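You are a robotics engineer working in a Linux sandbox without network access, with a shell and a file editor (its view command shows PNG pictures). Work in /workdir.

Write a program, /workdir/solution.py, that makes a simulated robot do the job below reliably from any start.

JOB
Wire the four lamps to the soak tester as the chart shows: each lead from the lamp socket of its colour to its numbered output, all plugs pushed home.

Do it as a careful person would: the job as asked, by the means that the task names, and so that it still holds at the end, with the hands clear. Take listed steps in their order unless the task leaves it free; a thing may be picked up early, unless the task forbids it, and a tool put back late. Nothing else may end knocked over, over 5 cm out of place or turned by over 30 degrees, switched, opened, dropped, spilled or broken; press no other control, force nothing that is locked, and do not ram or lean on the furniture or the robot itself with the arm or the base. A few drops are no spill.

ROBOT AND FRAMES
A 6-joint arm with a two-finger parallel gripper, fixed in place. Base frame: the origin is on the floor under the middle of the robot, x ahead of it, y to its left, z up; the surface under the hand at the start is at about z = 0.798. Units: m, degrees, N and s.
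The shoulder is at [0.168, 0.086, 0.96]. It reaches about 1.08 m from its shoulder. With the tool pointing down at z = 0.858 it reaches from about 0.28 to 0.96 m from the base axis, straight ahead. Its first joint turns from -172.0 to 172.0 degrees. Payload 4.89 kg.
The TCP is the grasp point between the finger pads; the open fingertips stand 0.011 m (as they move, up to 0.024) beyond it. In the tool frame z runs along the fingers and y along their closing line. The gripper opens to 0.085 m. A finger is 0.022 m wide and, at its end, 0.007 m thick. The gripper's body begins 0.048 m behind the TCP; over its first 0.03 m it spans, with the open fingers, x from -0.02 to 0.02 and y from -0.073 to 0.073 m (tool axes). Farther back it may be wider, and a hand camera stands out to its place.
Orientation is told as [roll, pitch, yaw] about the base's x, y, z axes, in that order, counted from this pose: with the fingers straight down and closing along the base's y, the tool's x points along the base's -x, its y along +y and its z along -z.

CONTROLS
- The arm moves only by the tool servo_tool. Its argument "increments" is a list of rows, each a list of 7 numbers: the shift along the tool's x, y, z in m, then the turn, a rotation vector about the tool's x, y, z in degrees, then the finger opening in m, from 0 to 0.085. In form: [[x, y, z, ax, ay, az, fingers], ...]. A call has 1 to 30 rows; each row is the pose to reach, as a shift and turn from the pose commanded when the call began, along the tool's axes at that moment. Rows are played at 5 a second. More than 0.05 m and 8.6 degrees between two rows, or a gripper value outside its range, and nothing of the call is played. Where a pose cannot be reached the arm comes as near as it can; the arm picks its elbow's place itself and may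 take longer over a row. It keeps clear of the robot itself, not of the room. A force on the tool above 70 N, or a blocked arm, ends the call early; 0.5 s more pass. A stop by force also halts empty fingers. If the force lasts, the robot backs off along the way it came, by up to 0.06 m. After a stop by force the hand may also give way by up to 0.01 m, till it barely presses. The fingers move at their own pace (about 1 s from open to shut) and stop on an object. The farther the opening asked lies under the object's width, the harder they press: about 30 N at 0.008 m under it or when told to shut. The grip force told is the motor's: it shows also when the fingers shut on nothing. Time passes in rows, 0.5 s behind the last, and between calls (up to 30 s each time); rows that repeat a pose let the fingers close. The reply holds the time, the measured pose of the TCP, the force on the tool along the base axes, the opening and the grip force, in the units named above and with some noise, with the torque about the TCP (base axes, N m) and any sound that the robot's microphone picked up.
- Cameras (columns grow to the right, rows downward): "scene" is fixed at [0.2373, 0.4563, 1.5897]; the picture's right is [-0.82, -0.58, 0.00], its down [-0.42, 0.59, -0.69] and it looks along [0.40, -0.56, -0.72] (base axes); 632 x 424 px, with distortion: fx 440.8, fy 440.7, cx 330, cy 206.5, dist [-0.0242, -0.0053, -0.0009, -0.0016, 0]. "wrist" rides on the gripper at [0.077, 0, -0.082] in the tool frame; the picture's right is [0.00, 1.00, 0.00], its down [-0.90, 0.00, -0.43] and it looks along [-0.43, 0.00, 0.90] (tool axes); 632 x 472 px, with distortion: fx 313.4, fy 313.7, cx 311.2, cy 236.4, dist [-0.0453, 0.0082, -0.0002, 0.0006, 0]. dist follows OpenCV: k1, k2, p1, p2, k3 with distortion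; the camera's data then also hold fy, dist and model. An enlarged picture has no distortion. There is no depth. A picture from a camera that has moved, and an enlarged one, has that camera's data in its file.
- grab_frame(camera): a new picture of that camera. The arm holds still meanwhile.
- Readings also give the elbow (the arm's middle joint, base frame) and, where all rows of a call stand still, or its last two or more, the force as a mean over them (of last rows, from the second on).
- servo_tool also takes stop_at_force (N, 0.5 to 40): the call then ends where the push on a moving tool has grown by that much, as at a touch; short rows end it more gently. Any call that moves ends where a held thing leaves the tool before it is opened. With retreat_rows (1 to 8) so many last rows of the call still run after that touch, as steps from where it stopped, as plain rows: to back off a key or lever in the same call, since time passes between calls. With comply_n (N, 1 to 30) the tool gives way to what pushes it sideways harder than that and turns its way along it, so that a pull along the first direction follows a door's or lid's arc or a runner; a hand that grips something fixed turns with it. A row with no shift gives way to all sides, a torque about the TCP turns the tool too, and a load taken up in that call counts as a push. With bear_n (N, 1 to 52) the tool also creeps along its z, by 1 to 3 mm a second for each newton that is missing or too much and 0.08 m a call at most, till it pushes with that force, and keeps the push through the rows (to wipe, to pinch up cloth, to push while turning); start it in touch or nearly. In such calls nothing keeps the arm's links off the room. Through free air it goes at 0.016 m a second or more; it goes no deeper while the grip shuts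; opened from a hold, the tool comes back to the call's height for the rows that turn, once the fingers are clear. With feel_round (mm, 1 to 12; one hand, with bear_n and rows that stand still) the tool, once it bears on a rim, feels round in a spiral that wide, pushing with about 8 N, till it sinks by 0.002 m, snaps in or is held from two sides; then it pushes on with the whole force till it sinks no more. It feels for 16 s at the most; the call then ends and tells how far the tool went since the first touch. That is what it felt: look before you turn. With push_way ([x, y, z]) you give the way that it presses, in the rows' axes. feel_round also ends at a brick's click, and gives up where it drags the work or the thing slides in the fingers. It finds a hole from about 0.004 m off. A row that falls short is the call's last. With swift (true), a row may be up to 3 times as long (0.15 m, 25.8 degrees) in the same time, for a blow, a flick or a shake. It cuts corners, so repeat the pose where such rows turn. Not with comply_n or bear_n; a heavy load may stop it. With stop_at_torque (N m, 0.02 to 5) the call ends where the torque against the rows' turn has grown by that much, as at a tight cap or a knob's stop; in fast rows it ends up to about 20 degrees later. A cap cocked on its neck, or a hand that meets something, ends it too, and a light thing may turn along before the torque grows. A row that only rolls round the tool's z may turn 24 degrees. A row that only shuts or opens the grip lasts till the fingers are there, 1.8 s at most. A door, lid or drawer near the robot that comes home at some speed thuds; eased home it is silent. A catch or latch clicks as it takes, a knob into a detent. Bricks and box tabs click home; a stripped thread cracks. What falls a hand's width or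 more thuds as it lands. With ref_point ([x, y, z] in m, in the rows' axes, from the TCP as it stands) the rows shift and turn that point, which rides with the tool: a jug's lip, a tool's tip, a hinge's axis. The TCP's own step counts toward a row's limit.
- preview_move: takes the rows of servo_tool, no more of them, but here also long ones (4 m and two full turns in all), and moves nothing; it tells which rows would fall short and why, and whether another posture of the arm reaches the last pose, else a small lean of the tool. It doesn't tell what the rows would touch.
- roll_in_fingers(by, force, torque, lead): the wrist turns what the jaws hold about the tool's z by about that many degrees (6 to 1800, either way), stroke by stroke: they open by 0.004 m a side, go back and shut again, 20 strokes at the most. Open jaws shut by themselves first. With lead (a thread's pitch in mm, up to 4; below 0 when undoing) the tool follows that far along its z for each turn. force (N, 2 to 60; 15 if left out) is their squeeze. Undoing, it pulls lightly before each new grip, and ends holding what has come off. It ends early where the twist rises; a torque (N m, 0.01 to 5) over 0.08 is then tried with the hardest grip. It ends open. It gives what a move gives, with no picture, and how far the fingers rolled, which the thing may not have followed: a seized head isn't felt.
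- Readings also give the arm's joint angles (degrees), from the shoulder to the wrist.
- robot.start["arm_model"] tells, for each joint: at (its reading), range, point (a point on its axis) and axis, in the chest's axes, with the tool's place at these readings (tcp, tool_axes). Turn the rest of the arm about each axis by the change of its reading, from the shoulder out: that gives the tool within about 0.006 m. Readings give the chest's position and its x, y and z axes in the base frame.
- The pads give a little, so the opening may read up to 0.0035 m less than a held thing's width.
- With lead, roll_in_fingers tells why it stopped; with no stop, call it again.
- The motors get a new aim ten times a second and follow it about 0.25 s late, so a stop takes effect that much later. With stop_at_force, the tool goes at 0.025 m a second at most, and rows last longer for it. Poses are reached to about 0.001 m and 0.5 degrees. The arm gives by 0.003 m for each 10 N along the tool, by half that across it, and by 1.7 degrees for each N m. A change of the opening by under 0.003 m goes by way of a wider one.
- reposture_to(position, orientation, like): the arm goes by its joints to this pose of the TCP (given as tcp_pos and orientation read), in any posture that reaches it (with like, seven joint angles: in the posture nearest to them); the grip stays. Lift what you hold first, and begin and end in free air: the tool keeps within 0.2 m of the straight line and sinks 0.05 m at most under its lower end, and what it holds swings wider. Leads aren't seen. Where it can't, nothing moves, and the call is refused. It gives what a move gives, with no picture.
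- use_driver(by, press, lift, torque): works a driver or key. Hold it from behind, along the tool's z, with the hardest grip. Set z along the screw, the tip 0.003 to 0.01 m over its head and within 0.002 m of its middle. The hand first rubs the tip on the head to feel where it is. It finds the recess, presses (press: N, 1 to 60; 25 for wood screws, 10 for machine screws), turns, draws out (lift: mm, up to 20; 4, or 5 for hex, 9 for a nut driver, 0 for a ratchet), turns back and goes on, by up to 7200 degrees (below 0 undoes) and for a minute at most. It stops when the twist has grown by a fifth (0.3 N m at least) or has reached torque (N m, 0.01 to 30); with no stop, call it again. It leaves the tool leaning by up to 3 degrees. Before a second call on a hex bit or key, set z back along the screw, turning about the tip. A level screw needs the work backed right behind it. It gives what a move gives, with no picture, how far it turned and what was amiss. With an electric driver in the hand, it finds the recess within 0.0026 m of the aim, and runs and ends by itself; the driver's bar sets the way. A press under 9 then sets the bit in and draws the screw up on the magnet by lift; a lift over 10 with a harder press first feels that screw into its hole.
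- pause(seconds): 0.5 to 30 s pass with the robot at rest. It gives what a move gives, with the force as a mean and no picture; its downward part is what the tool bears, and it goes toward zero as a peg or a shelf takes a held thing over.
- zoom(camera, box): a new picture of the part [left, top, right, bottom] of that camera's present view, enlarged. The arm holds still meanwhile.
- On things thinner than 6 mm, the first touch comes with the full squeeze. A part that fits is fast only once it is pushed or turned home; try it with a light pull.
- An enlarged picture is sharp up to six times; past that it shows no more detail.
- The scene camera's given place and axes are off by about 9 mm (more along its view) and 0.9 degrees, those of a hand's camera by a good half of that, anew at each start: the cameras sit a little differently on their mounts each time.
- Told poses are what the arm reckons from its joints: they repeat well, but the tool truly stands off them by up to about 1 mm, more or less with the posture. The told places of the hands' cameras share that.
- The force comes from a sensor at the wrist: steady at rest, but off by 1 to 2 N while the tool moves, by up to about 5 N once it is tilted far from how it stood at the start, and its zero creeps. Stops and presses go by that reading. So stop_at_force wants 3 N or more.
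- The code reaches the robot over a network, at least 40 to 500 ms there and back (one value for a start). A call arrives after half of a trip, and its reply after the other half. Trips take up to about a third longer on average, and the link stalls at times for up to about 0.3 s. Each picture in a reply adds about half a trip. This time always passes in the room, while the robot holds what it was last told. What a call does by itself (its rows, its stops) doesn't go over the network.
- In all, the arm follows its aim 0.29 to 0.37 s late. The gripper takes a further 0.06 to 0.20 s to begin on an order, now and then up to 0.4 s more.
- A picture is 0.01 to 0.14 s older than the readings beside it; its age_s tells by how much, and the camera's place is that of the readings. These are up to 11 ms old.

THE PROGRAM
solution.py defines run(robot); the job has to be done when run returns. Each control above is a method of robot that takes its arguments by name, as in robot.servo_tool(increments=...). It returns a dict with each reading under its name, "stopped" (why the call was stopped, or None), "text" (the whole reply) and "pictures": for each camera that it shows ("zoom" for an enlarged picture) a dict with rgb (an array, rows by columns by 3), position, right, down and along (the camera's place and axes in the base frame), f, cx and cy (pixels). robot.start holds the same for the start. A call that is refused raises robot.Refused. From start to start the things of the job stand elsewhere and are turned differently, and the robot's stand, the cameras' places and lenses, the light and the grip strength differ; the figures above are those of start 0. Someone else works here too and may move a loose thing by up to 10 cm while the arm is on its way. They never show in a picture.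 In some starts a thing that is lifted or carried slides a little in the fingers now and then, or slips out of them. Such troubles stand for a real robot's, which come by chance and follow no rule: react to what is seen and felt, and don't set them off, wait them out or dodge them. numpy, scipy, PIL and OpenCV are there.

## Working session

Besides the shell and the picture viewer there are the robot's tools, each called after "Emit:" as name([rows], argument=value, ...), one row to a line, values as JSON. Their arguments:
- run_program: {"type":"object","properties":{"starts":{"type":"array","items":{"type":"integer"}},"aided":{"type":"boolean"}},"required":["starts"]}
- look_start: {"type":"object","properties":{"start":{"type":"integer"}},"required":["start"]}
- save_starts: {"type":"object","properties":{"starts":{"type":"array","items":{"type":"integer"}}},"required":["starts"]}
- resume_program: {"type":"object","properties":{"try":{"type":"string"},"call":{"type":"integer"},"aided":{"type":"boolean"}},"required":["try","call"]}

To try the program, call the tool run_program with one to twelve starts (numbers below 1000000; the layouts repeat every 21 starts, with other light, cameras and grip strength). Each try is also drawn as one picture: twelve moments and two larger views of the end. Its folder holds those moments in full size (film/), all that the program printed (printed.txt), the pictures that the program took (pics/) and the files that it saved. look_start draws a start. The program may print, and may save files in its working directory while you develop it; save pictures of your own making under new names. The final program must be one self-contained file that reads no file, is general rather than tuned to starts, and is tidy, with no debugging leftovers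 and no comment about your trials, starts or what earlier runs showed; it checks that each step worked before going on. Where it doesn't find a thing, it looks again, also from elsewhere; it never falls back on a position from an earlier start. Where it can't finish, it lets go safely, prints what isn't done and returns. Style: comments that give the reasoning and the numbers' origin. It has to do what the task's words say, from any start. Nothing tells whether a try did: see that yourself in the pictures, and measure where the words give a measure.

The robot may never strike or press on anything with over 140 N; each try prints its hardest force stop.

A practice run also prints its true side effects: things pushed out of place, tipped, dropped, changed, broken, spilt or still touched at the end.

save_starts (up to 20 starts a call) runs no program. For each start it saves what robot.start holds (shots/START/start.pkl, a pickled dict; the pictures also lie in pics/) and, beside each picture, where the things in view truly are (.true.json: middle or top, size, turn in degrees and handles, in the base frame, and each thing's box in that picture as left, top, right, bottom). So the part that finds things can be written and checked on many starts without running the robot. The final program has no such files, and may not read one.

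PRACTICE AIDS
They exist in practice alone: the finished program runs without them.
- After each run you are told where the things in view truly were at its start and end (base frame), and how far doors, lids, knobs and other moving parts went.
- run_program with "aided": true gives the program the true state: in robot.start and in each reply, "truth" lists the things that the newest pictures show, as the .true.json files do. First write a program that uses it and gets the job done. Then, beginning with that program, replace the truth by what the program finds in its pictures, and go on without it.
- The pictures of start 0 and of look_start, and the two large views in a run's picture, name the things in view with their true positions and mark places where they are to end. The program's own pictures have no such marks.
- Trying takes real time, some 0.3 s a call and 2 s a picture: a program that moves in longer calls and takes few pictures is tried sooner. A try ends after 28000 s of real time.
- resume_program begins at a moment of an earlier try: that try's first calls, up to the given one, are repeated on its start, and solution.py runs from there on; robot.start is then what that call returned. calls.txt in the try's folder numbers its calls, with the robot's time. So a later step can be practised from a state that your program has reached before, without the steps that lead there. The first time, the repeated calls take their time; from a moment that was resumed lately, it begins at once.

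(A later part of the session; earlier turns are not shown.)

```bash
cd /workdir && ls && wc -l src/*.py && cat src/a_head.py src/b_arm.py
```

```text
dev
pics
runs
shots
solution.py
src
start0
tmp
   82 src/a_head.py
  222 src/b_arm.py
  276 src/c_view.py
  271 src/d_plug.py
   72 src/e_chart.py
  172 src/f_plan.py
  646 src/g_job.py
 1741 total
"""Wire four lamps to the soak tester as the chart shows."""

import functools
import re
from collections import Counter

import cv2
import numpy as np
from scipy.ndimage import gaussian_filter1d, label, map_coordinates
from scipy.optimize import least_squares, linear_sum_assignment
from scipy.signal import convolve
from scipy.spatial.transform import Rotation

UP = np.array([0.0, 0.0, 1.0])
TOOL_DOWN = np.diag([-1.0, 1.0, -1.0])  # tool axes at orientation [0, 0, 0]

# The plug, measured in enlarged pictures: a coloured cylinder with the pin at
# its front and a black sleeve at its back.  Its "centre" is the cylinder's.
PLUG_R, PLUG_HALF, PIN = 0.0075, 0.013, 0.010
CORD_R, CORD_LENGTH = 0.002, 0.255

# The fixture, triangulated from hand-camera pictures.  Its frame has the origin
# amid the row of lamp sockets, in their face; x runs to the tester, y along the
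# row towards lamp A and output 1.  Where it stands is found anew in every run.
PITCH = 0.06
COLUMN_Y = 0.21 - PITCH * np.arange(8)
SOCKETS = np.array([[0.0, y, 0.0] for y in COLUMN_Y]
                   + [[0.08, y, 0.0048] for y in COLUMN_Y])
RING_R = [0.0149] * 8 + [0.0125] * 8
TABLE_Z, RIM_Z, STRIP_Z = -0.0561, 0.003, 0.011
LAMP_Y = (0.18, 0.06, -0.06, -0.18)
STRIP_Y = [y + side for y in LAMP_Y for side in (0.025, -0.025)]
# Its solid parts as boxes: x from, to; y from, to; top.
SOLIDS = np.array(
    [[-2.0, 2.0, -2.0, 2.0, TABLE_Z],                                # table
     [-0.215, 0.115, -0.252, 0.252, -0.045],                         # base board
     [0.055, 0.110, -0.247, 0.247, 0.0048],                          # tester
     [0.108, 0.116, -0.247, 0.247, 0.047]]                           # its number plate
    + [[-0.185, -0.045, y - 0.0515, y + 0.0515, RIM_Z] for y in LAMP_Y]
    + [[-0.180, -0.050, y - 0.0175, y + 0.0175, STRIP_Z] for y in STRIP_Y]
    + [[-0.018, 0.018, y - 0.049, y + 0.049, 0.0] for y in LAMP_Y]   # socket boxes
    + [[-0.207, -0.022, y - 0.016, y + 0.016, 0.0] for y in LAMP_Y])  # lamp clamps

# The fingertips stand this far beyond the TCP at openings under 0.035 m.
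TIP_Z, FINGER_HALF = 0.0237, 0.011


class Trouble(Exception):
    """A step did not work out; the caller looks again and retries."""


# ---------------------------------------------------------------- geometry

def unit(v):
    v = np.asarray(v, float)
    return v / np.linalg.norm(v, axis=-1, keepdims=True)


def turn(rotation_vector):
    """Rotation matrix of a rotation vector in degrees."""
    return Rotation.from_rotvec(np.asarray(rotation_vector, float), degrees=True).as_matrix()


def turn_of(matrix):
    return Rotation.from_matrix(matrix).as_rotvec(degrees=True)


def turn_onto(a, b):
    """The smallest rotation that takes direction a to direction b."""
    axis = np.cross(a, b)
    size = np.linalg.norm(axis)
    return turn(axis / max(size, 1e-12) * np.degrees(np.arctan2(size, a @ b)))


def level(v):
    return unit([v[0], v[1], 0.0])


def segment_distance(points, a, b):
    """Distance of points from the segment a-b."""
    t = np.clip((points - a) @ (b - a) / max((b - a) @ (b - a), 1e-12), 0, 1)
    return np.linalg.norm(points - a - t[..., None] * (b - a), axis=-1)


# ---------------------------------------------------------------- the arm

class Kinematics:
    """The arm's model, used to see beforehand whether a move can be made."""

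    def __init__(self, start):
        model = start["arm_model"]
        self.used = [i for i, axis in enumerate(model["axis"]) if np.any(axis)]
        chest, axes = np.array(start["chest position"]), np.array(start["chest axes"])
        self.at = np.array(model["at"])[self.used]
        self.low, self.high = np.array(model["range"])[self.used].T
        self.points = chest + np.array(model["point"])[self.used] @ axes
        self.axes = unit(np.array(model["axis"])[self.used] @ axes)
        self.tcp = chest + np.array(model["tcp"]) @ axes
        self.tool = Rotation.from_matrix((np.array(model["tool_axes"]) @ axes).T).as_matrix()

    def forward(self, q):
        """TCP, tool axes, and each joint's point and axis at joint angles q."""
        rot, shift = np.eye(3), np.zeros(3)
        points, axes = np.empty((6, 3)), np.empty((6, 3))
        for i, step in enumerate(turn(self.axes * (q - self.at)[:, None])):
            points[i], axes[i] = rot @ self.points[i] + shift, rot @ self.axes[i]
            rot = rot @ step
            shift = points[i] - rot @ self.points[i]
        return rot @ self.tcp + shift, rot @ self.tool, points, axes

    def follow(self, q, position, rot):
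        """Joint angles for a pose, reached from q; None if it is too near a limit."""
        q = np.array(q, float)
        least = 0.0 if self.margin(q) > 0 else self.margin(q) - 1  # an arm at a limit may leave it
        for _ in range(40):
            p, r, points, axes = self.forward(q)
            error = np.r_[position - p, np.radians(turn_of(rot @ r.T))]
            if np.abs(error).max() < 5e-4:
                return q if self.margin(q) > least else None
            jacobian = np.vstack([np.cross(axes, p - points).T, axes.T])
            step = jacobian.T @ np.linalg.solve(jacobian @ jacobian.T + 1e-4 * np.eye(6), error)
            q += np.degrees(step) * min(1.0, 0.4 / np.abs(step).max())
        return None

    def margin(self, q):
        """Degrees to spare.  The model is good to 6 mm only, so the elbow stays 18 degrees
        bent; the wrist stays 20 degrees off its singular posture.  The last two terms keep
        the upper arm off the robot's body, whose outline was mapped with preview_move."""
        return min((q - self.low).min() - 6, (self.high - q).min() - 6, q[2] - 18, q[4] - 20, 160 - q[4],
                   q[0] + 105.5 + 0.6 * max(0.0, q[1] - 22), q[1] + 14 + 0.55 * max(0.0, 48 - q[0]))

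    def solve(self, position, rot):
        """Joint angles for a pose in the posture of the start, whatever the way there."""
        wrist = position - 0.24 * rot[:, 2] - self.points[0]
        bearing = np.degrees(np.arctan2(wrist[1], wrist[0]) - np.arcsin(
            min(0.9, 0.134 / np.hypot(wrist[0], wrist[1]))))  # 0.134: the wrist's side offset
        q = np.array([bearing, 20.0, 90.0, 110.0, 90.0, 0.0])
        _, r, _, axes = self.forward(q)
        twist = turn_of(turn_onto(rot[:, 2], r[:, 2]) @ rot @ r.T) @ axes[5]
        for spin in (twist, twist - 360 * np.sign(twist)):
            q[5] = spin
            found = self.follow(q, position, rot) if abs(spin) < 230 else None
            if found is not None:
                return found
        return None

    def balls(self, q):
        """Balls (x, y, z, radius) round the forearm's end and the wrist joints."""
        _, _, points, axes = self.forward(q)
        elbow, first, second, third = points[2:]
        forearm = [first + 0.3 * (elbow - first), first, first + 0.35 * (first - second)]
        wrist = [(first + second) / 2, second, second + 0.2 * (second - third),
                 (second + third) / 2, third, third - 0.02 * axes[5], third + 0.05 * axes[5]]
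        return np.c_[forearm + wrist, [0.075] * len(forearm) + [0.052] * len(wrist)]


@functools.lru_cache
def hand_balls(opening):
    """Balls (x, y, z, radius) in tool axes that fill the hand and its camera,
    after the given finger sizes and pictures of the linkage."""
    half = opening / 2
    balls = [[0, 0, -0.095, 0.042], [0, 0, -0.13, 0.042], [0, 0, -0.16, 0.042],
             [0, 0, -0.07, 0.026], [-0.04, 0, -0.115, 0.018],
             [0.082, 0, -0.093, 0.021], [0.055, 0, -0.11, 0.015]]
    for side in (-1, 1):
        for x in (-0.009, 0.0, 0.009):
            balls += [[x, side * (half + y), TIP_Z - 0.002, 0.002] for y in (0.002, 0.005)]
            balls += [[x * 0.8, side * (half + 0.004), TIP_Z - z, 0.004] for z in (0.009, 0.018)]
        for x in (-0.006, 0.006):
            balls += [[x, side * (half + 0.006), -0.004, 0.006],
                      [x, side * (half + 0.011), -0.019, 0.008],
                      [x, side * (half + 0.025), -0.028, 0.008],
                      [x * 2, side * (half / 2 + 0.012), -0.042, 0.009]]
        balls += [[0, side * (half * 0.75 + 0.034), -0.041, 0.01],
                  [0, side * (half * 0.5 + 0.044), -0.055, 0.01],
                  [0, side * (half * 0.2 + 0.056), -0.07, 0.011],
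                  [0, side * 0.044, -0.078, 0.012]]
    return np.array(balls, float)


class Arm:
    """Moves the tool.  Rows count from the commanded pose, so that is kept here."""

    ROW_M, ROW_DEG, ROWS = 0.049, 8.4, 30  # just under servo_tool's limits

    def __init__(self, robot):
        self.robot = robot
        self.model = Kinematics(robot.start)
        self.sounds = Counter()  # how often each sound was heard
        self.take(robot.start)
        self.aim_p, self.aim_r = self.p, self.r
        self.opening = min(robot.start["width"], 0.085)

    def take(self, reply):
        self.p = np.array(reply["tcp_pos"])
        self.r = Rotation.from_euler("xyz", reply["orientation"], degrees=True).as_matrix() @ TOOL_DOWN
        self.q = np.array(reply["joint angles"])[self.model.used]
        self.force = np.array(reply.get("mean force", reply["contact_force"]))
        self.width, self.time = reply["width"], reply["time_s"]
        self.stopped = reply["stopped"]
        for line in re.findall(r"heard: (.*)", reply["text"]):
            self.sounds.update(re.findall(r"snap|pop", line))

    def row(self, p, r):
        return [*map(float, self.aim_r.T @ (p - self.aim_p)), *map(float, turn_of(self.aim_r.T @ r)),
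                float(self.opening)]

    def allows(self, poses):
        """Ask the robot whether it can follow the poses; the model does not show its stand."""
        stride = -(-len(poses) // self.ROWS)
        rows = np.array([self.row(p, r) for p, r in poses[::-stride][::-1]])
        for last, spin in zip(rows[:, 3:6], rows[1:, 3:6]):
            if np.linalg.norm(spin - last) > 180:  # go on turning the same way past half a turn
                spin *= 1 - 360 / np.linalg.norm(spin)
        return "would fall short" not in self.robot.preview_move(increments=rows.tolist())

    def play(self, poses, **options):
        """Run the poses as rows; False if the robot ended them early."""
        while poses:
            rows = []
            for p, r in poses[:self.ROWS]:
                if rows and np.linalg.norm(rows[-1][3:6]) > 150:  # rotation vectors wrap at 180
                    break
                rows.append(self.row(p, r))
            reply = self.robot.servo_tool(increments=rows, **options)
            self.take(reply)
            if self.stopped or "out of reach" in reply["text"]:
                self.aim_p, self.aim_r = self.p, self.r
                self.stopped = self.stopped or "out of reach"
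                return False
            self.aim_p, self.aim_r = poses[len(rows) - 1]
            poses = poses[len(rows):]
        return True

    def rows(self, stations, point=np.zeros(3), step=ROW_M, start=None):
        """Poses that take a point of the tool along straight lines.  A station is
        (place, tool axes) or (place, tool axes, step)."""
        last_p, last_r = start or (self.aim_p, self.aim_r)
        poses = []
        for station in stations:
            place, rot = station[:2]
            origin, spin = last_p + last_r @ point, turn_of(last_r.T @ rot)
            angle = np.linalg.norm(spin)
            length = np.linalg.norm(place - origin) + np.radians(angle) * np.linalg.norm(point)
            count = int(np.ceil(max(length / (station[2:] or [step])[0], angle / self.ROW_DEG, 1e-6)))
            for t in np.arange(1, count + 1) / count:
                r = last_r @ turn(spin * t)
                poses.append((origin + (place - origin) * t - r @ point, r))
            last_p, last_r = poses[-1]
        return poses

    def joints_along(self, poses, q=None):
        """The joint angles at each pose, or None if the arm cannot follow them."""
        q, found = self.q if q is None else q, []
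        for p, r in poses:
            q = self.model.follow(q, p, r)
            if q is None:
                return None
            found.append(q)
        return found

    def move(self, stations, point=np.zeros(3), step=ROW_M, rest=0):
        poses = self.rows(stations, point, step)
        if not self.play(poses + poses[-1:] * rest):
            raise Trouble(f"a move ended early: {self.stopped}")

    def feel(self, p, r, force):
        """Go slowly towards a pose; whether the tool met something on the way."""
        poses = self.rows([(p, r)], step=0.005)
        return not self.play(poses + poses[-1:] * 2, stop_at_force=force)

    def glide(self, places, point, step=0.04):
        """Take a point of the tool through places without setting a hanging lead swinging:
        the path is averaged twice over the swing's period of 0.9 s, which is 4.5 rows."""
        path = np.array([p for p, _ in self.rows([(place, self.aim_r) for place in places], point, step)])
        period = np.array([0.25, 1, 1, 1, 1, 0.25]) / 4.5
        steps = convolve(np.diff(path, axis=0, prepend=[self.aim_p]), np.convolve(period, period)[:, None])
        self.move([(p, self.aim_r) for p in self.aim_p + np.cumsum(steps, axis=0)])

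    def rest(self, seconds):
        self.take(self.robot.pause(seconds=seconds))

    def grip(self, opening):
        self.opening = opening
        self.play([(self.aim_p, self.aim_r)])

    def swing(self, p, r, start=None, q=None):
        """Stations to a pose.  They turn the tool the way the joints allow, which
        may be the long way round, and bow in where the line leaves the reach."""
        from_p, from_r = start or (self.aim_p, self.aim_r)
        q = self.q if q is None else q
        goal = self.model.solve(p, r)
        if goal is None:
            return None
        options = [[(p, r)]]
        middle = [self.model.forward(q + (goal - q) * t)[:2] for t in (0.25, 0.5, 0.75)]
        options.append([(from_p + (p - from_p) * t, m[1]) for t, m in zip((0.25, 0.5, 0.75), middle)]
                       + [(p, r)])
        options.append([(np.maximum(m[0], [-9, -9, min(from_p[2], p[2])]), m[1]) for m in middle]
                       + [(p, r)])
        for stations in options:
            if self.joints_along(self.rows(stations, start=(from_p, from_r)), q) is not None:
                return stations
        return None
```

```bash
cd /workdir && cat src/f_plan.py
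```

```text
# ---------------------------------------------------------------- planning

# A plug lies flat and goes in upright, so it is gripped at a slant, from behind.  The
# fingers stay behind its front face, and the camera stays clear of the bench both ways.
SLANT, BITE, OPEN = 40.0, 0.0068, 0.028
PINCH = 0.018  # the opening for taking a cord
BACK_OFF = 0.04  # the last look at a plug is taken this far back along the fingers


class Grip:
    """A way to hold a plug.  `back` points from its axis to the camera's side; `bite` is how
    far the fingertips reach past the axis.  With `skew` the closing fingers turn the plug."""

    def __init__(self, plug, back, slant=SLANT, bite=BITE, skew=0.0):
        self.seen, self.opening = plug, OPEN + 0.0005 * abs(skew)
        pin = turn(back * skew) @ plug.pin
        self.plug = Plug(plug.along(-0.005) + 0.005 * pin, pin)
        cos, sin = np.cos(np.radians(slant)), np.sin(np.radians(slant))
        x, z = pin * sin + back * cos, pin * cos - back * sin
        self.r = np.c_[x, np.cross(z, x), z]
        corner = self.plug.along(PLUG_HALF - 0.003 - 2 * FINGER_HALF * sin) - back * bite
        self.p = corner - self.r @ [-FINGER_HALF, 0, TIP_Z]
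        self.held = self.plug.seen_from(self.p, self.r)
        self.cost = 0.0

    def backed(self, distance):
        return self.p - distance * self.r[:, 2], self.r


# Ways to grip as (cost, roll about the plug, slant, bite, skew), the firmest first.
GRIPS = sorted((abs(roll) / 12 + abs(slant - SLANT) / 6 + (BITE - bite) * 700 + abs(skew) / 9,
                roll, slant, bite, skew)
               for roll in (0, -7, 7, *range(-165, -14, 15), *range(15, 181, 15))
               for slant in (SLANT, 43, 46, 49, 35, 30, 24)
               for bite in (BITE, 0.0058, 0.0048, 0.0038, 0.0028)
               for skew in ((0, -10, 10, -20, 20, -30, 30) if abs(roll) < 10 else (0,)))


def upright(held, heading):
    """Tool axes that point the held plug down, with the fingers along the heading."""
    across = unit(UP - held.pin[2] * held.pin)
    return np.c_[-UP, heading, np.cross(-UP, heading)] @ np.array([held.pin, across, np.cross(held.pin, across)])


class Bench:
    """What stands on the bench, and the moves that keep clear of it."""

    def __init__(self, arm, fixture, chart=None):
        self.arm, self.fixture, self.chart = arm, fixture, chart
        self.seated = set()  # sockets that hold a plug

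    def plug_in(self, socket):
        return Plug(self.fixture.sockets[socket] + PLUG_HALF * UP, -UP)

    def gap(self, p, r, opening, q=None, plugs=(), besides=None):
        """The least distance of the hand, and with q of the wrist too, from the things."""
        balls = hand_balls(round(opening, 3))
        centres, radii = p + balls[:, :3] @ r.T, balls[:, 3]
        if q is not None:
            wrist = self.arm.model.balls(q)
            centres, radii = np.vstack([centres, wrist[:, :3]]), np.r_[radii, wrist[:, 3]]
        distance = self.fixture.distance(centres)
        if self.chart is not None:  # its place is known to a centimetre
            distance = np.minimum(distance, self.chart.distance(centres) - 0.012)
        for plug in [*plugs, *(self.plug_in(s) for s in self.seated - {besides})]:
            distance = np.minimum(distance, segment_distance(centres, plug.along(0.01), plug.along(-0.018)) - PLUG_R)
        return float((distance - radii).min())

    def among_leads(self, p, r):
        """Whether the hand is down where the arches of plugged leads stand."""
        balls = hand_balls(OPEN)
        x, y, z = self.fixture.local(p + balls[:, :3] @ r.T).T
        return any(np.any((np.hypot(x - SOCKETS[s, 0], y - SOCKETS[s, 1]) < 0.06 + balls[:, 3])
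                          & (z < 0.11 + balls[:, 3])) for s in self.seated)

    def passable(self, poses, q, margin):
        """Whether the arm can follow the poses from joint angles q and keep a margin."""
        joints = self.arm.joints_along(poses, q)
        return joints is not None and all(self.gap(p, r, max(OPEN, self.arm.opening), q) >= margin
                                          for (p, r), q in zip(poses, joints))

    def clear(self, stations, point=np.zeros(3), margin=0.003):
        """Whether a path from here can be taken.  Out of a tight place, it need only not get tighter."""
        arm = self.arm
        here = self.gap(arm.aim_p, arm.aim_r, max(OPEN, arm.opening), arm.q)
        poses = arm.rows(stations, point)
        return self.passable(poses, arm.q, min(margin, here - 0.001)) and arm.allows(poses)

    def route(self, p, r):
        """Stations to a pose with an empty hand: up, across and down."""
        arm = self.arm
        if arm.model.solve(p, r) is None:
            return None
        for mind_leads in (True, False):
            for height in (0.06, 0.11, 0.16, 0.22):
                for inward in (0.0, 0.06):  # far out, the arm cannot rise without drawing in
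                    ends = []
                    for place, rot in ((arm.aim_p, arm.aim_r), (p, r)):
                        rise = max(0.0, self.fixture.pose[2] + height - place[2])
                        ends.append((place + rise * UP + min(inward, rise) * level(arm.model.points[0] - place), rot))
                    risen = arm.joints_along(arm.rows(ends[:1]))
                    across = risen and arm.swing(*ends[1], start=ends[0], q=risen[-1])
                    poses = across and arm.rows(across, start=ends[0])
                    if (poses and self.passable(poses, risen[-1], 0.01)
                            and not (mind_leads and any(self.among_leads(*pose) for pose in poses))
                            and self.clear([ends[0], *across, (p, r)], margin=0.001)):
                        return [ends[0], *across, (p, r)]
        return None

    def plugging_axes(self, held, socket, depth=PIN):
        """Tool axes for pushing the held plug this deep into a socket, or None.  At a lamp socket
        the hand leans over the lamps.  At the tester it leans along the row, towards the outputs
        that are still free, so that the cord can trail off sideways to the lamps."""
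        for degrees in (0, -12, 12, -25, 25, -40, 40) if socket < 8 else (-68, -60, -76, -50, -84, -40, -25, 0):
            r = upright(held, self.fixture.heading(degrees))
            p = self.fixture.sockets[socket] - depth * UP - r @ held.tip
            q = self.arm.model.solve(p, r)
            if (q is not None and self.gap(p, r, OPEN, q, besides=socket) > 0.001
                    and self.arm.joints_along([(p + 0.05 * UP, r), (p - 0.06 * r[:, 2], r)], q) is not None):
                return r
        return None

    def grips(self, plug, socket, plugs=(), cords=np.zeros((0, 3))):
        """The grips on a plug that can be made and suit the socket, the best first.
        `plugs` and the points on `cords` are things that the fingers must not land on."""
        top = UP - plug.pin[2] * plug.pin
        top = unit(top) if np.linalg.norm(top) > 0.2 else unit(np.cross(plug.pin, self.fixture.y))
        cords = cords[np.linalg.norm(cords - plug.centre, axis=1) < 0.04]
        suits, reached = {}, {}
        for cost, roll, slant, bite, skew in GRIPS:
            if abs(roll) > 50 and abs(plug.pin[2]) < 0.5:
                continue
            grip = Grip(plug, turn(plug.pin * roll) @ top, slant, bite, skew)
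            if not (reached.get((roll, slant, skew), True) and suits.get((slant, bite), True)):
                continue
            x, y, z = ((cords - grip.p) @ grip.r).T
            if np.any((np.abs(x) < FINGER_HALF + CORD_R) & (z < TIP_Z + CORD_R)
                      & (np.abs(y) < grip.opening / 2 + 0.0085)):
                continue
            # 1.4 mm at the round model of a fingertip is 0.6 mm at its true corner.
            if any(self.gap(*grip.backed(d), grip.opening, None, plugs) < 0.0014
                   for d in (0.0, 0.012, 0.025, BACK_OFF)):
                continue
            grip.q = self.arm.model.solve(grip.p, grip.r)
            reached[roll, slant, skew] = (
                grip.q is not None and self.gap(grip.p, grip.r, grip.opening, grip.q, plugs) > 0
                and self.arm.joints_along([grip.backed(BACK_OFF), (grip.p + 0.03 * UP, grip.r)], grip.q) is not None)
            if (slant, bite) not in suits:
                suits[slant, bite] = self.plugging_axes(grip.held, socket) is not None
            if reached[roll, slant, skew] and suits[slant, bite]:
                grip.cost = cost
                yield grip

    def pinch(self, points, plugs, cords):
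        """The tool pose that takes a flat-lying cord from above, at the first of the points where
        there is room, or None.  `cords` holds the points of all cords nearby, this one too."""
        for point in points:
            near = cords[np.linalg.norm(cords - point, axis=1) < 0.009]
            middle = np.r_[near.mean(0)[:2], point[2]]
            along = level(np.linalg.svd((near - middle) * [1, 1, 0], full_matrices=False)[2][0] + 1e-9)
            across = np.cross(UP, along)
            x, y = np.abs((cords - middle) @ np.c_[along, across]).T
            if len(near) < 20 or np.any((x < FINGER_HALF + CORD_R) & (y > 0.005) & (y < PINCH / 2 + 0.009)):
                continue
            p = middle + (TIP_Z - CORD_R) * UP  # the fingertips on the surface
            for r in (np.c_[along, -across, -UP], np.c_[-along, across, -UP]):
                q = self.arm.model.solve(p, r) if self.gap(p + 0.002 * UP, r, PINCH, None, plugs) > 0.001 else None
                if q is not None and self.arm.model.follow(q, p + 0.06 * UP, r) is not None:
                    return p, r
        return None
```

```bash
cd /workdir && sed -n 1,330p src/g_job.py
```

```text
# ---------------------------------------------------------------- the job

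class Job:
    """Each lead goes into the tester first.  On the way there its other end is laid
    on top of a lamp, where it is then picked up for the lamp's socket."""

    # Height of a carried plug over the sockets: the lead hangs 0.24 m down from it.
    CARRY_Z = 0.30
    # Where the free end is let down, as x and as y from the middle of the lamp before the
    # output: well away from the gaps between the lamps.  Later tries take other places.
    LANDINGS = ((-0.11, -0.015), (-0.10, -0.025), (-0.115, 0.02), (-0.09, -0.02), (-0.125, -0.02), (-0.10, 0.025))

    TIME_LIMIT = 2700  # seconds, three times what the job takes; then no new step is begun

    def __init__(self, robot):
        self.arm = Arm(robot)
        self.camera = Camera(robot, self.arm)
        self.start = robot.start
        self.mishaps = (Trouble, robot.Refused)
        self.bench = self.fixture = None
        self.wiring = {}      # tester socket -> lamp socket
        self.held = None      # the gripped plug, in tool axes
        self.lanes = []       # y of the strips of table where a lead can be put back, the freest first
        self.strayed = False  # whether a loose lead may have been left on the lamps
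        self.misses = []      # places of plugs that could not be picked up
        self.stuck = False    # whether a plugged lead's free end lies where it cannot be had

    def colour(self, socket):
        return COLOURS[self.wiring.get(socket, socket) % 2]

    # ---- getting about

    def go(self, stations, point=np.zeros(3), step=Arm.ROW_M):
        if not self.bench.clear(stations, point):
            raise Trouble("the way is not clear")
        self.arm.move(stations, point, step)

    def travel(self, p, r):
        stations = self.bench.route(p, r)
        if stations is None:
            raise Trouble("no clear way to the next place")
        self.arm.move(stations, rest=1)

    def aim(self, target, heading, slant, distance):
        """Point the camera at a place, from as near the wanted side as the arm allows."""
        self.arm.opening = 0.0  # shut fingers hide least, and hook no cord
        for turned, steeper in ((0, 0), (25, 0), (-25, 0), (0, 12), (0, -12), (50, 0), (-50, 0), (90, 0), (-90, 0)):
            stations = self.bench.route(*self.camera.pose_for(
                target, self.fixture.heading(heading + turned), slant + steeper, distance))
            if stations is not None:
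                return self.arm.move(stations, rest=1)
        raise Trouble("no clear way to a viewpoint")

    def picture(self, target, heading, slant, distance, radius):
        self.aim(target, heading, slant, distance)
        return self.camera.zoom(target, radius)

    def withdraw(self):
        """Open, and draw the fingers back along themselves so that they hook no cord."""
        arm = self.arm
        arm.grip(max(OPEN, arm.opening))
        self.held = None
        back = -arm.aim_r[:, 2]
        for offset in (0.08 * back, 0.05 * back, 0.025 * back + 0.03 * UP, 0.04 * UP):
            stations = [(arm.aim_p + offset, arm.aim_r)]
            if self.bench.clear(stations, margin=-0.001):
                return arm.move(stations, step=0.025)

    # ---- finding the fixture and reading the chart

    def sight_fixture(self):
        """The fixture's rough place, from the first pictures or from a look round."""
        arm, height = self.arm, 0.798  # the height that the task gives
        scene = self.start["pictures"]["scene"]
        views = [self.camera.look(), View(scene, colour_cast(scene))]
        fixture = max((find_fixture(view, height) for view in views), key=lambda found: found[1])[0]
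        shoulder = arm.model.points[0]
        for bearing in (0, -45, -90, 0, 45, 90):
            heading = turn(UP * bearing)[:, 0]
            target = np.r_[(shoulder + 0.55 * heading)[:2], height]
            stations = fixture is None and arm.swing(*self.camera.pose_for(target, heading, 20, 0.5))
            if stations and arm.allows(arm.rows(stations)):
                arm.move(stations, rest=1)
                fixture = find_fixture(self.camera.look(), height)[0]
        if fixture is None:
            raise Trouble("the lamp board is not in sight")
        return fixture

    def place(self, fixture):
        self.bench = self.bench or Bench(self.arm, fixture)
        self.fixture = self.bench.fixture = fixture

    def survey(self, aside):
        """Measure the fixture's place and the camera's mounting error, and read the chart.
        All viewpoints are turned by `aside` degrees."""
        self.place(self.sight_fixture())
        # A part of the row can be mistaken for its neighbour, so all eight rings must show.
        for slant in (12, 28, 40):
            self.aim(self.fixture.at([0.04, 0, 0]), aside, slant, 0.42)
            views = [self.camera.look()]
            fixture, rings = find_fixture(views[0], self.fixture.pose[2])
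            if fixture is not None:
                self.place(fixture)
            if rings == 8:
                break
        else:
            raise Trouble("the row of lamp sockets is not all in sight")
        for heading, slant, distance in ((-90, 12, 0.42), (-75, 45, 0.19), (0, 45, 0.36)):
            self.aim(self.fixture.at([0.06, 0, 0]), heading + aside, slant, distance)
            views.append(self.camera.look())
        fixture, mount_error, misfit = calibrate(views, self.fixture, self.camera.mount_error)
        if misfit > 0.5:
            raise Trouble("the pictures of the sockets disagree")
        self.place(fixture)
        self.camera.mount_error = mount_error
        self.read(views[-1])

    def read(self, plate_view):
        middle = self.fixture.at([0.21, -0.04, 0.03])
        for heading, slant, radius in ((0, 38, 0.21), (0, 28, 0.3), (-20, 35, 0.25), (20, 35, 0.25)):
            chart_view = self.picture(middle, heading, slant, 0.46, radius)
            for plate in (plate_view, chart_view):
                try:
                    self.bench.chart, outputs = read_chart(chart_view, plate, self.fixture)
                except Trouble as trouble:
                    print(f"Reading the chart: {trouble}.")
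                    continue
                self.wiring = {output: lamp for lamp, output in enumerate(outputs)}
                return
        raise Trouble("the chart cannot be read")

    # ---- picking up

    def seated_plugs(self):
        return [self.bench.plug_in(socket) for socket in self.bench.seated]

    def loose_things(self, view, colour):
        """The loose plugs of a colour in a picture, all loose plugs, and the cords."""
        seated = self.seated_plugs()
        found = {c: [settle(plug, view, self.fixture) for plug in find_plugs(view, c, self.fixture, seated)]
                 for c in COLOURS}
        plugs = found["orange"] + found["blue"]
        return found[colour], plugs, cord_points(view, self.fixture, plugs + seated)

    def best_grip(self, plug, socket, plugs=(), cords=np.zeros((0, 3))):
        others = [other for other in plugs if np.linalg.norm(other.centre - plug.centre) > 0.012]
        return next(self.bench.grips(plug, socket, others, cords), None)

    def missed(self, plug):
        """How often a pick went wrong at this place."""
        return sum(np.linalg.norm(place - plug.centre) < 0.01 for place in self.misses)

    def pick(self, grip, socket, views=()):
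        """Look again from just before the grip, in case the plug was moved, and take it.
        On the lamps, the earlier `views` add the plug's height; there its own cord, which rises
        behind it, would seem to lie in the way, so only the table's cords are minded."""
        arm, colour = self.arm, self.colour(socket)
        self.misses.append(grip.seen.centre)
        arm.opening = grip.opening
        self.travel(*grip.backed(BACK_OFF))
        for _ in range(3):
            last, view = grip, self.camera.zoom(grip.seen.centre, 0.04)
            if views:  # of three pictures, two alone give a support under 0.6
                plug, things = fit_plug([view, *views], colour, last.seen, reach=0.004), ()
                found = plug.support > 0.62
            else:
                mine, *things = self.loose_things(view, colour)
                plug = min(mine, key=lambda p: np.linalg.norm(p.centre - last.seen.centre), default=None)
                found = plug is not None and np.linalg.norm(plug.centre - last.seen.centre) < 0.025
            log("pick sees", _show(plug), truth_near(last.seen.centre))  # DEV
            if not found:
                raise Trouble(f"the {colour} plug is not where it was")
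            grip = self.best_grip(plug, socket, *things)
            if grip is None:
                raise Trouble(f"there is no room for the fingers at the {colour} plug")
            arm.opening = grip.opening
            if np.linalg.norm(turn_of(last.r.T @ grip.r)) > 30 or arm.joints_along([grip.backed(0.0)]) is None:
                self.travel(*grip.backed(BACK_OFF))
            elif np.linalg.norm(grip.plug.centre - last.plug.centre) > 0.012:
                self.go([grip.backed(BACK_OFF)], step=0.02)
            else:
                break
        if not self.take(grip):
            raise Trouble(f"the fingers shut to {arm.width * 1000:.1f} mm, which is no plug")
        self.misses.pop()

    def take(self, grip):
        """Make a grip from just behind it; whether the fingers then hold a plug."""
        arm = self.arm
        arm.move([grip.backed(0.02)], step=0.02, rest=1)
        sag = arm.aim_p - arm.p
        if arm.feel(grip.p + sag, grip.r, 7):
            raise Trouble("the fingers landed on something")
        held = grip.plug.seen_from(arm.p, arm.r)
        arm.grip(0.0)
        log("closed", arm.width, arm.force)  # DEV
        if self.has_plug():
            # The fingers centre the plug and line it up, so only its place in their plane counts.
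            self.held = Plug(held.centre * [1, 0, 1], held.pin * [1, 0, 1])
        return self.has_plug()

    def has_plug(self):
        return abs(self.arm.width - 2 * PLUG_R + 0.0005) < 0.0022  # the pads give a little

    def has_anything(self):
        return self.arm.width > 0.0008

    # ---- finding a loose lead

    def table_places(self, colour):
        """Places beside the fixture to look for loose leads, the colour's usual side first."""
        side = 1 if colour == "orange" else -1
        return [self.fixture.at([0, side * y, TABLE_Z]) for y in (0.36, 0.48, -0.36, -0.48)]

    def fetch_from_table(self, socket):
        """Take a lead that lies beside the fixture by one of its plugs; False if there is none to take."""
        colour, local = self.colour(socket), self.fixture.local
        for place in self.table_places(colour):
            self.aim(place, 90 * np.sign(local(place)[1]), 18, 0.35)
            mine, plugs, cords = self.loose_things(self.camera.look(), colour)
            grips = [self.best_grip(plug, socket, plugs, cords) for plug in mine
                     if abs(local(plug.centre)[1]) > 0.24 and self.missed(plug) < 2]
            log("table", [(_show(g.plug), round(g.cost, 1)) if g else None for g in grips])  # DEV
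            if any(grips):
                # The nearest lead goes first, so that no lead is dragged across another.
                grip = min(filter(None, grips), key=lambda grip: (
                    grip.cost + 15 * abs(local(grip.seen.centre)[1]) + 5 * self.missed(grip.seen)))
                self.note_lanes(grip.seen.centre, cords)
                self.pick(grip, socket)
                return True
        return False

    def note_lanes(self, taken, cords):
        """Rank the table's lanes by how few cords cross them once the lead at `taken` is gone."""
        own, y = self.fixture.local(taken)[1], self.fixture.local(cords)[:, 1]
        y = y[np.abs(y - own) > 0.015]
        # From 7 cm beside the board, which leaves room for the hand, to the table's end.
        self.lanes = sorted(np.sign(own) * np.arange(0.32, 0.55, 0.02), key=lambda lane: np.sum(np.abs(y - lane) < 0.025))

    def plugs_on_lamps(self, colour, y):
        """The loose plugs that lie on top of the fixture about this y, the nearest first, each
        with its two pictures.  One from above finds a plug; one from the side tells its height."""
        fixture = self.fixture
        place = fixture.at([-0.07, y, STRIP_Z])
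        top = self.picture(place, 0, 10, 0.33, 0.15)
        log("top", truth_of(colour))  # DEV
        sockets = [self.bench.plug_in(s) for s in self.bench.seated | set(range(8))]
        lines = []
        for pixel, half_width in thick_spots(top, colour):
            ray = top.rays(pixel)[0]
            line = top.p + ray * (fixture.pose[2] + np.arange(0.0, 0.035, 0.003)[:, None] - top.p[2]) / ray[2]
            x, y, _ = fixture.local(line[5])
            if (half_width > 0.6 * PLUG_R * top.scale(line[5]) and x < 0.11 and abs(y) < 0.245
                    and not in_line(top, ray, sockets, 0.02)):
                lines.append(line)
        for line in sorted(lines, key=lambda line: np.linalg.norm(line[5] - place))[:3]:
            side = self.picture(line[5], -110, 45, 0.21, 0.07)
            plug = plug_at([top, side], colour, line)
            log("side", _show(plug))  # DEV
            if plug is not None:
                yield plug, (top, side)

    def fetch_from_lamps(self, socket):
        """Take a lead that was left on the lamps by one of its plugs; False if there is none to take."""
        for y in (0.12, -0.12):
            for plug, views in self.plugs_on_lamps(self.colour(socket), y):
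                grip = self.missed(plug) < 2 and self.best_grip(plug, socket)
                if grip:
                    self.pick(grip, socket, views)
                    return True
        return False

    def move_by_cord(self, colour, places):
        """Pinch a cord at one of the places and lay its lead out afresh; False if none is to be had."""
        arm, fixture = self.arm, self.fixture
        for place in places:
            views = [self.picture(place, heading, slant, 0.33, 0.16) for heading, slant in ((0, 8), (-90, 30), (0, 38))]
            _, plugs, cords = self.loose_things(views[0], colour)
            # Only a cord that lies flat shows at the same place from all sides.  Those among
            # the sockets belong to leads that are plugged in.
            x, y, _ = fixture.local(cords).T
            flat = np.min([view.sample(colour, cords, 0.0) for view in views], axis=0) > PURE[colour]
            points = cords[flat & ((x < -0.05) | (np.abs(y) > 0.255))][::5]
            pose = self.bench.pinch(points[np.argsort(np.linalg.norm(points - place, axis=1))], plugs, cords)
            log("cords", len(cords), len(points), pose and fixture.local(pose[0]))  # DEV
            if pose is None:
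                continue
            if abs(fixture.local(place)[1]) > 0.255:
                self.note_lanes(pose[0], cords)
            (p, r), arm.opening = pose, PINCH
            self.travel(p + 0.06 * UP, r)
            arm.move([(p + 0.03 * UP, r)], rest=1)
            if arm.feel(p - 0.003 * UP, r, 4) and arm.p[2] > p[2] + 0.003:
                raise Trouble("the fingers landed on something")
            arm.move([(arm.p + 0.0005 * UP, r)])
            arm.grip(0.0)
            log("pinched", arm.width, arm.p - p, arm.force)  # DEV
            if not self.has_anything():
                raise Trouble("the fingers missed the cord")
            self.held = Plug([0, 0, TIP_Z], [1, 0, 0])
            self.lay_out()
            return True
        return False

    def fetch(self, socket):
        """Take a loose lead of the socket's colour by one of its plugs.  Where no plug has room
        round it, a lead is first moved by its cord."""
        colour = self.colour(socket)
        if self.strayed:  # it must not stay on the lamps, to be taken for another lead's free end
            if self.fetch_from_lamps(socket):
                return
            self.move_by_cord(colour, [self.fixture.at([-0.11, y, STRIP_Z]) for y in (0.12, -0.12)])
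        if not (self.fetch_from_table(socket)
                or self.move_by_cord(colour, self.table_places(colour)) and self.fetch_from_table(socket)):
            self.strayed = True  # so the next try searches the lamps too
            raise Trouble(f"no loose {colour} lead can be had")

    # ---- laying the free end

    def lay(self, socket, tries):
        """Lift the lead clear, let its free end down on a lamp, and go on to the socket."""
        arm, fixture, centre = self.arm, self.fixture, self.held.centre
        x, aside = self.LANDINGS[tries % len(self.LANDINGS)]
        target = fixture.at([x, min(LAMP_Y, key=lambda y: abs(y - SOCKETS[socket, 1])) + aside, STRIP_Z])
        final = self.plugging_axes(socket)
        heading = level(final[:, 2])

        def leaning(degrees):
```

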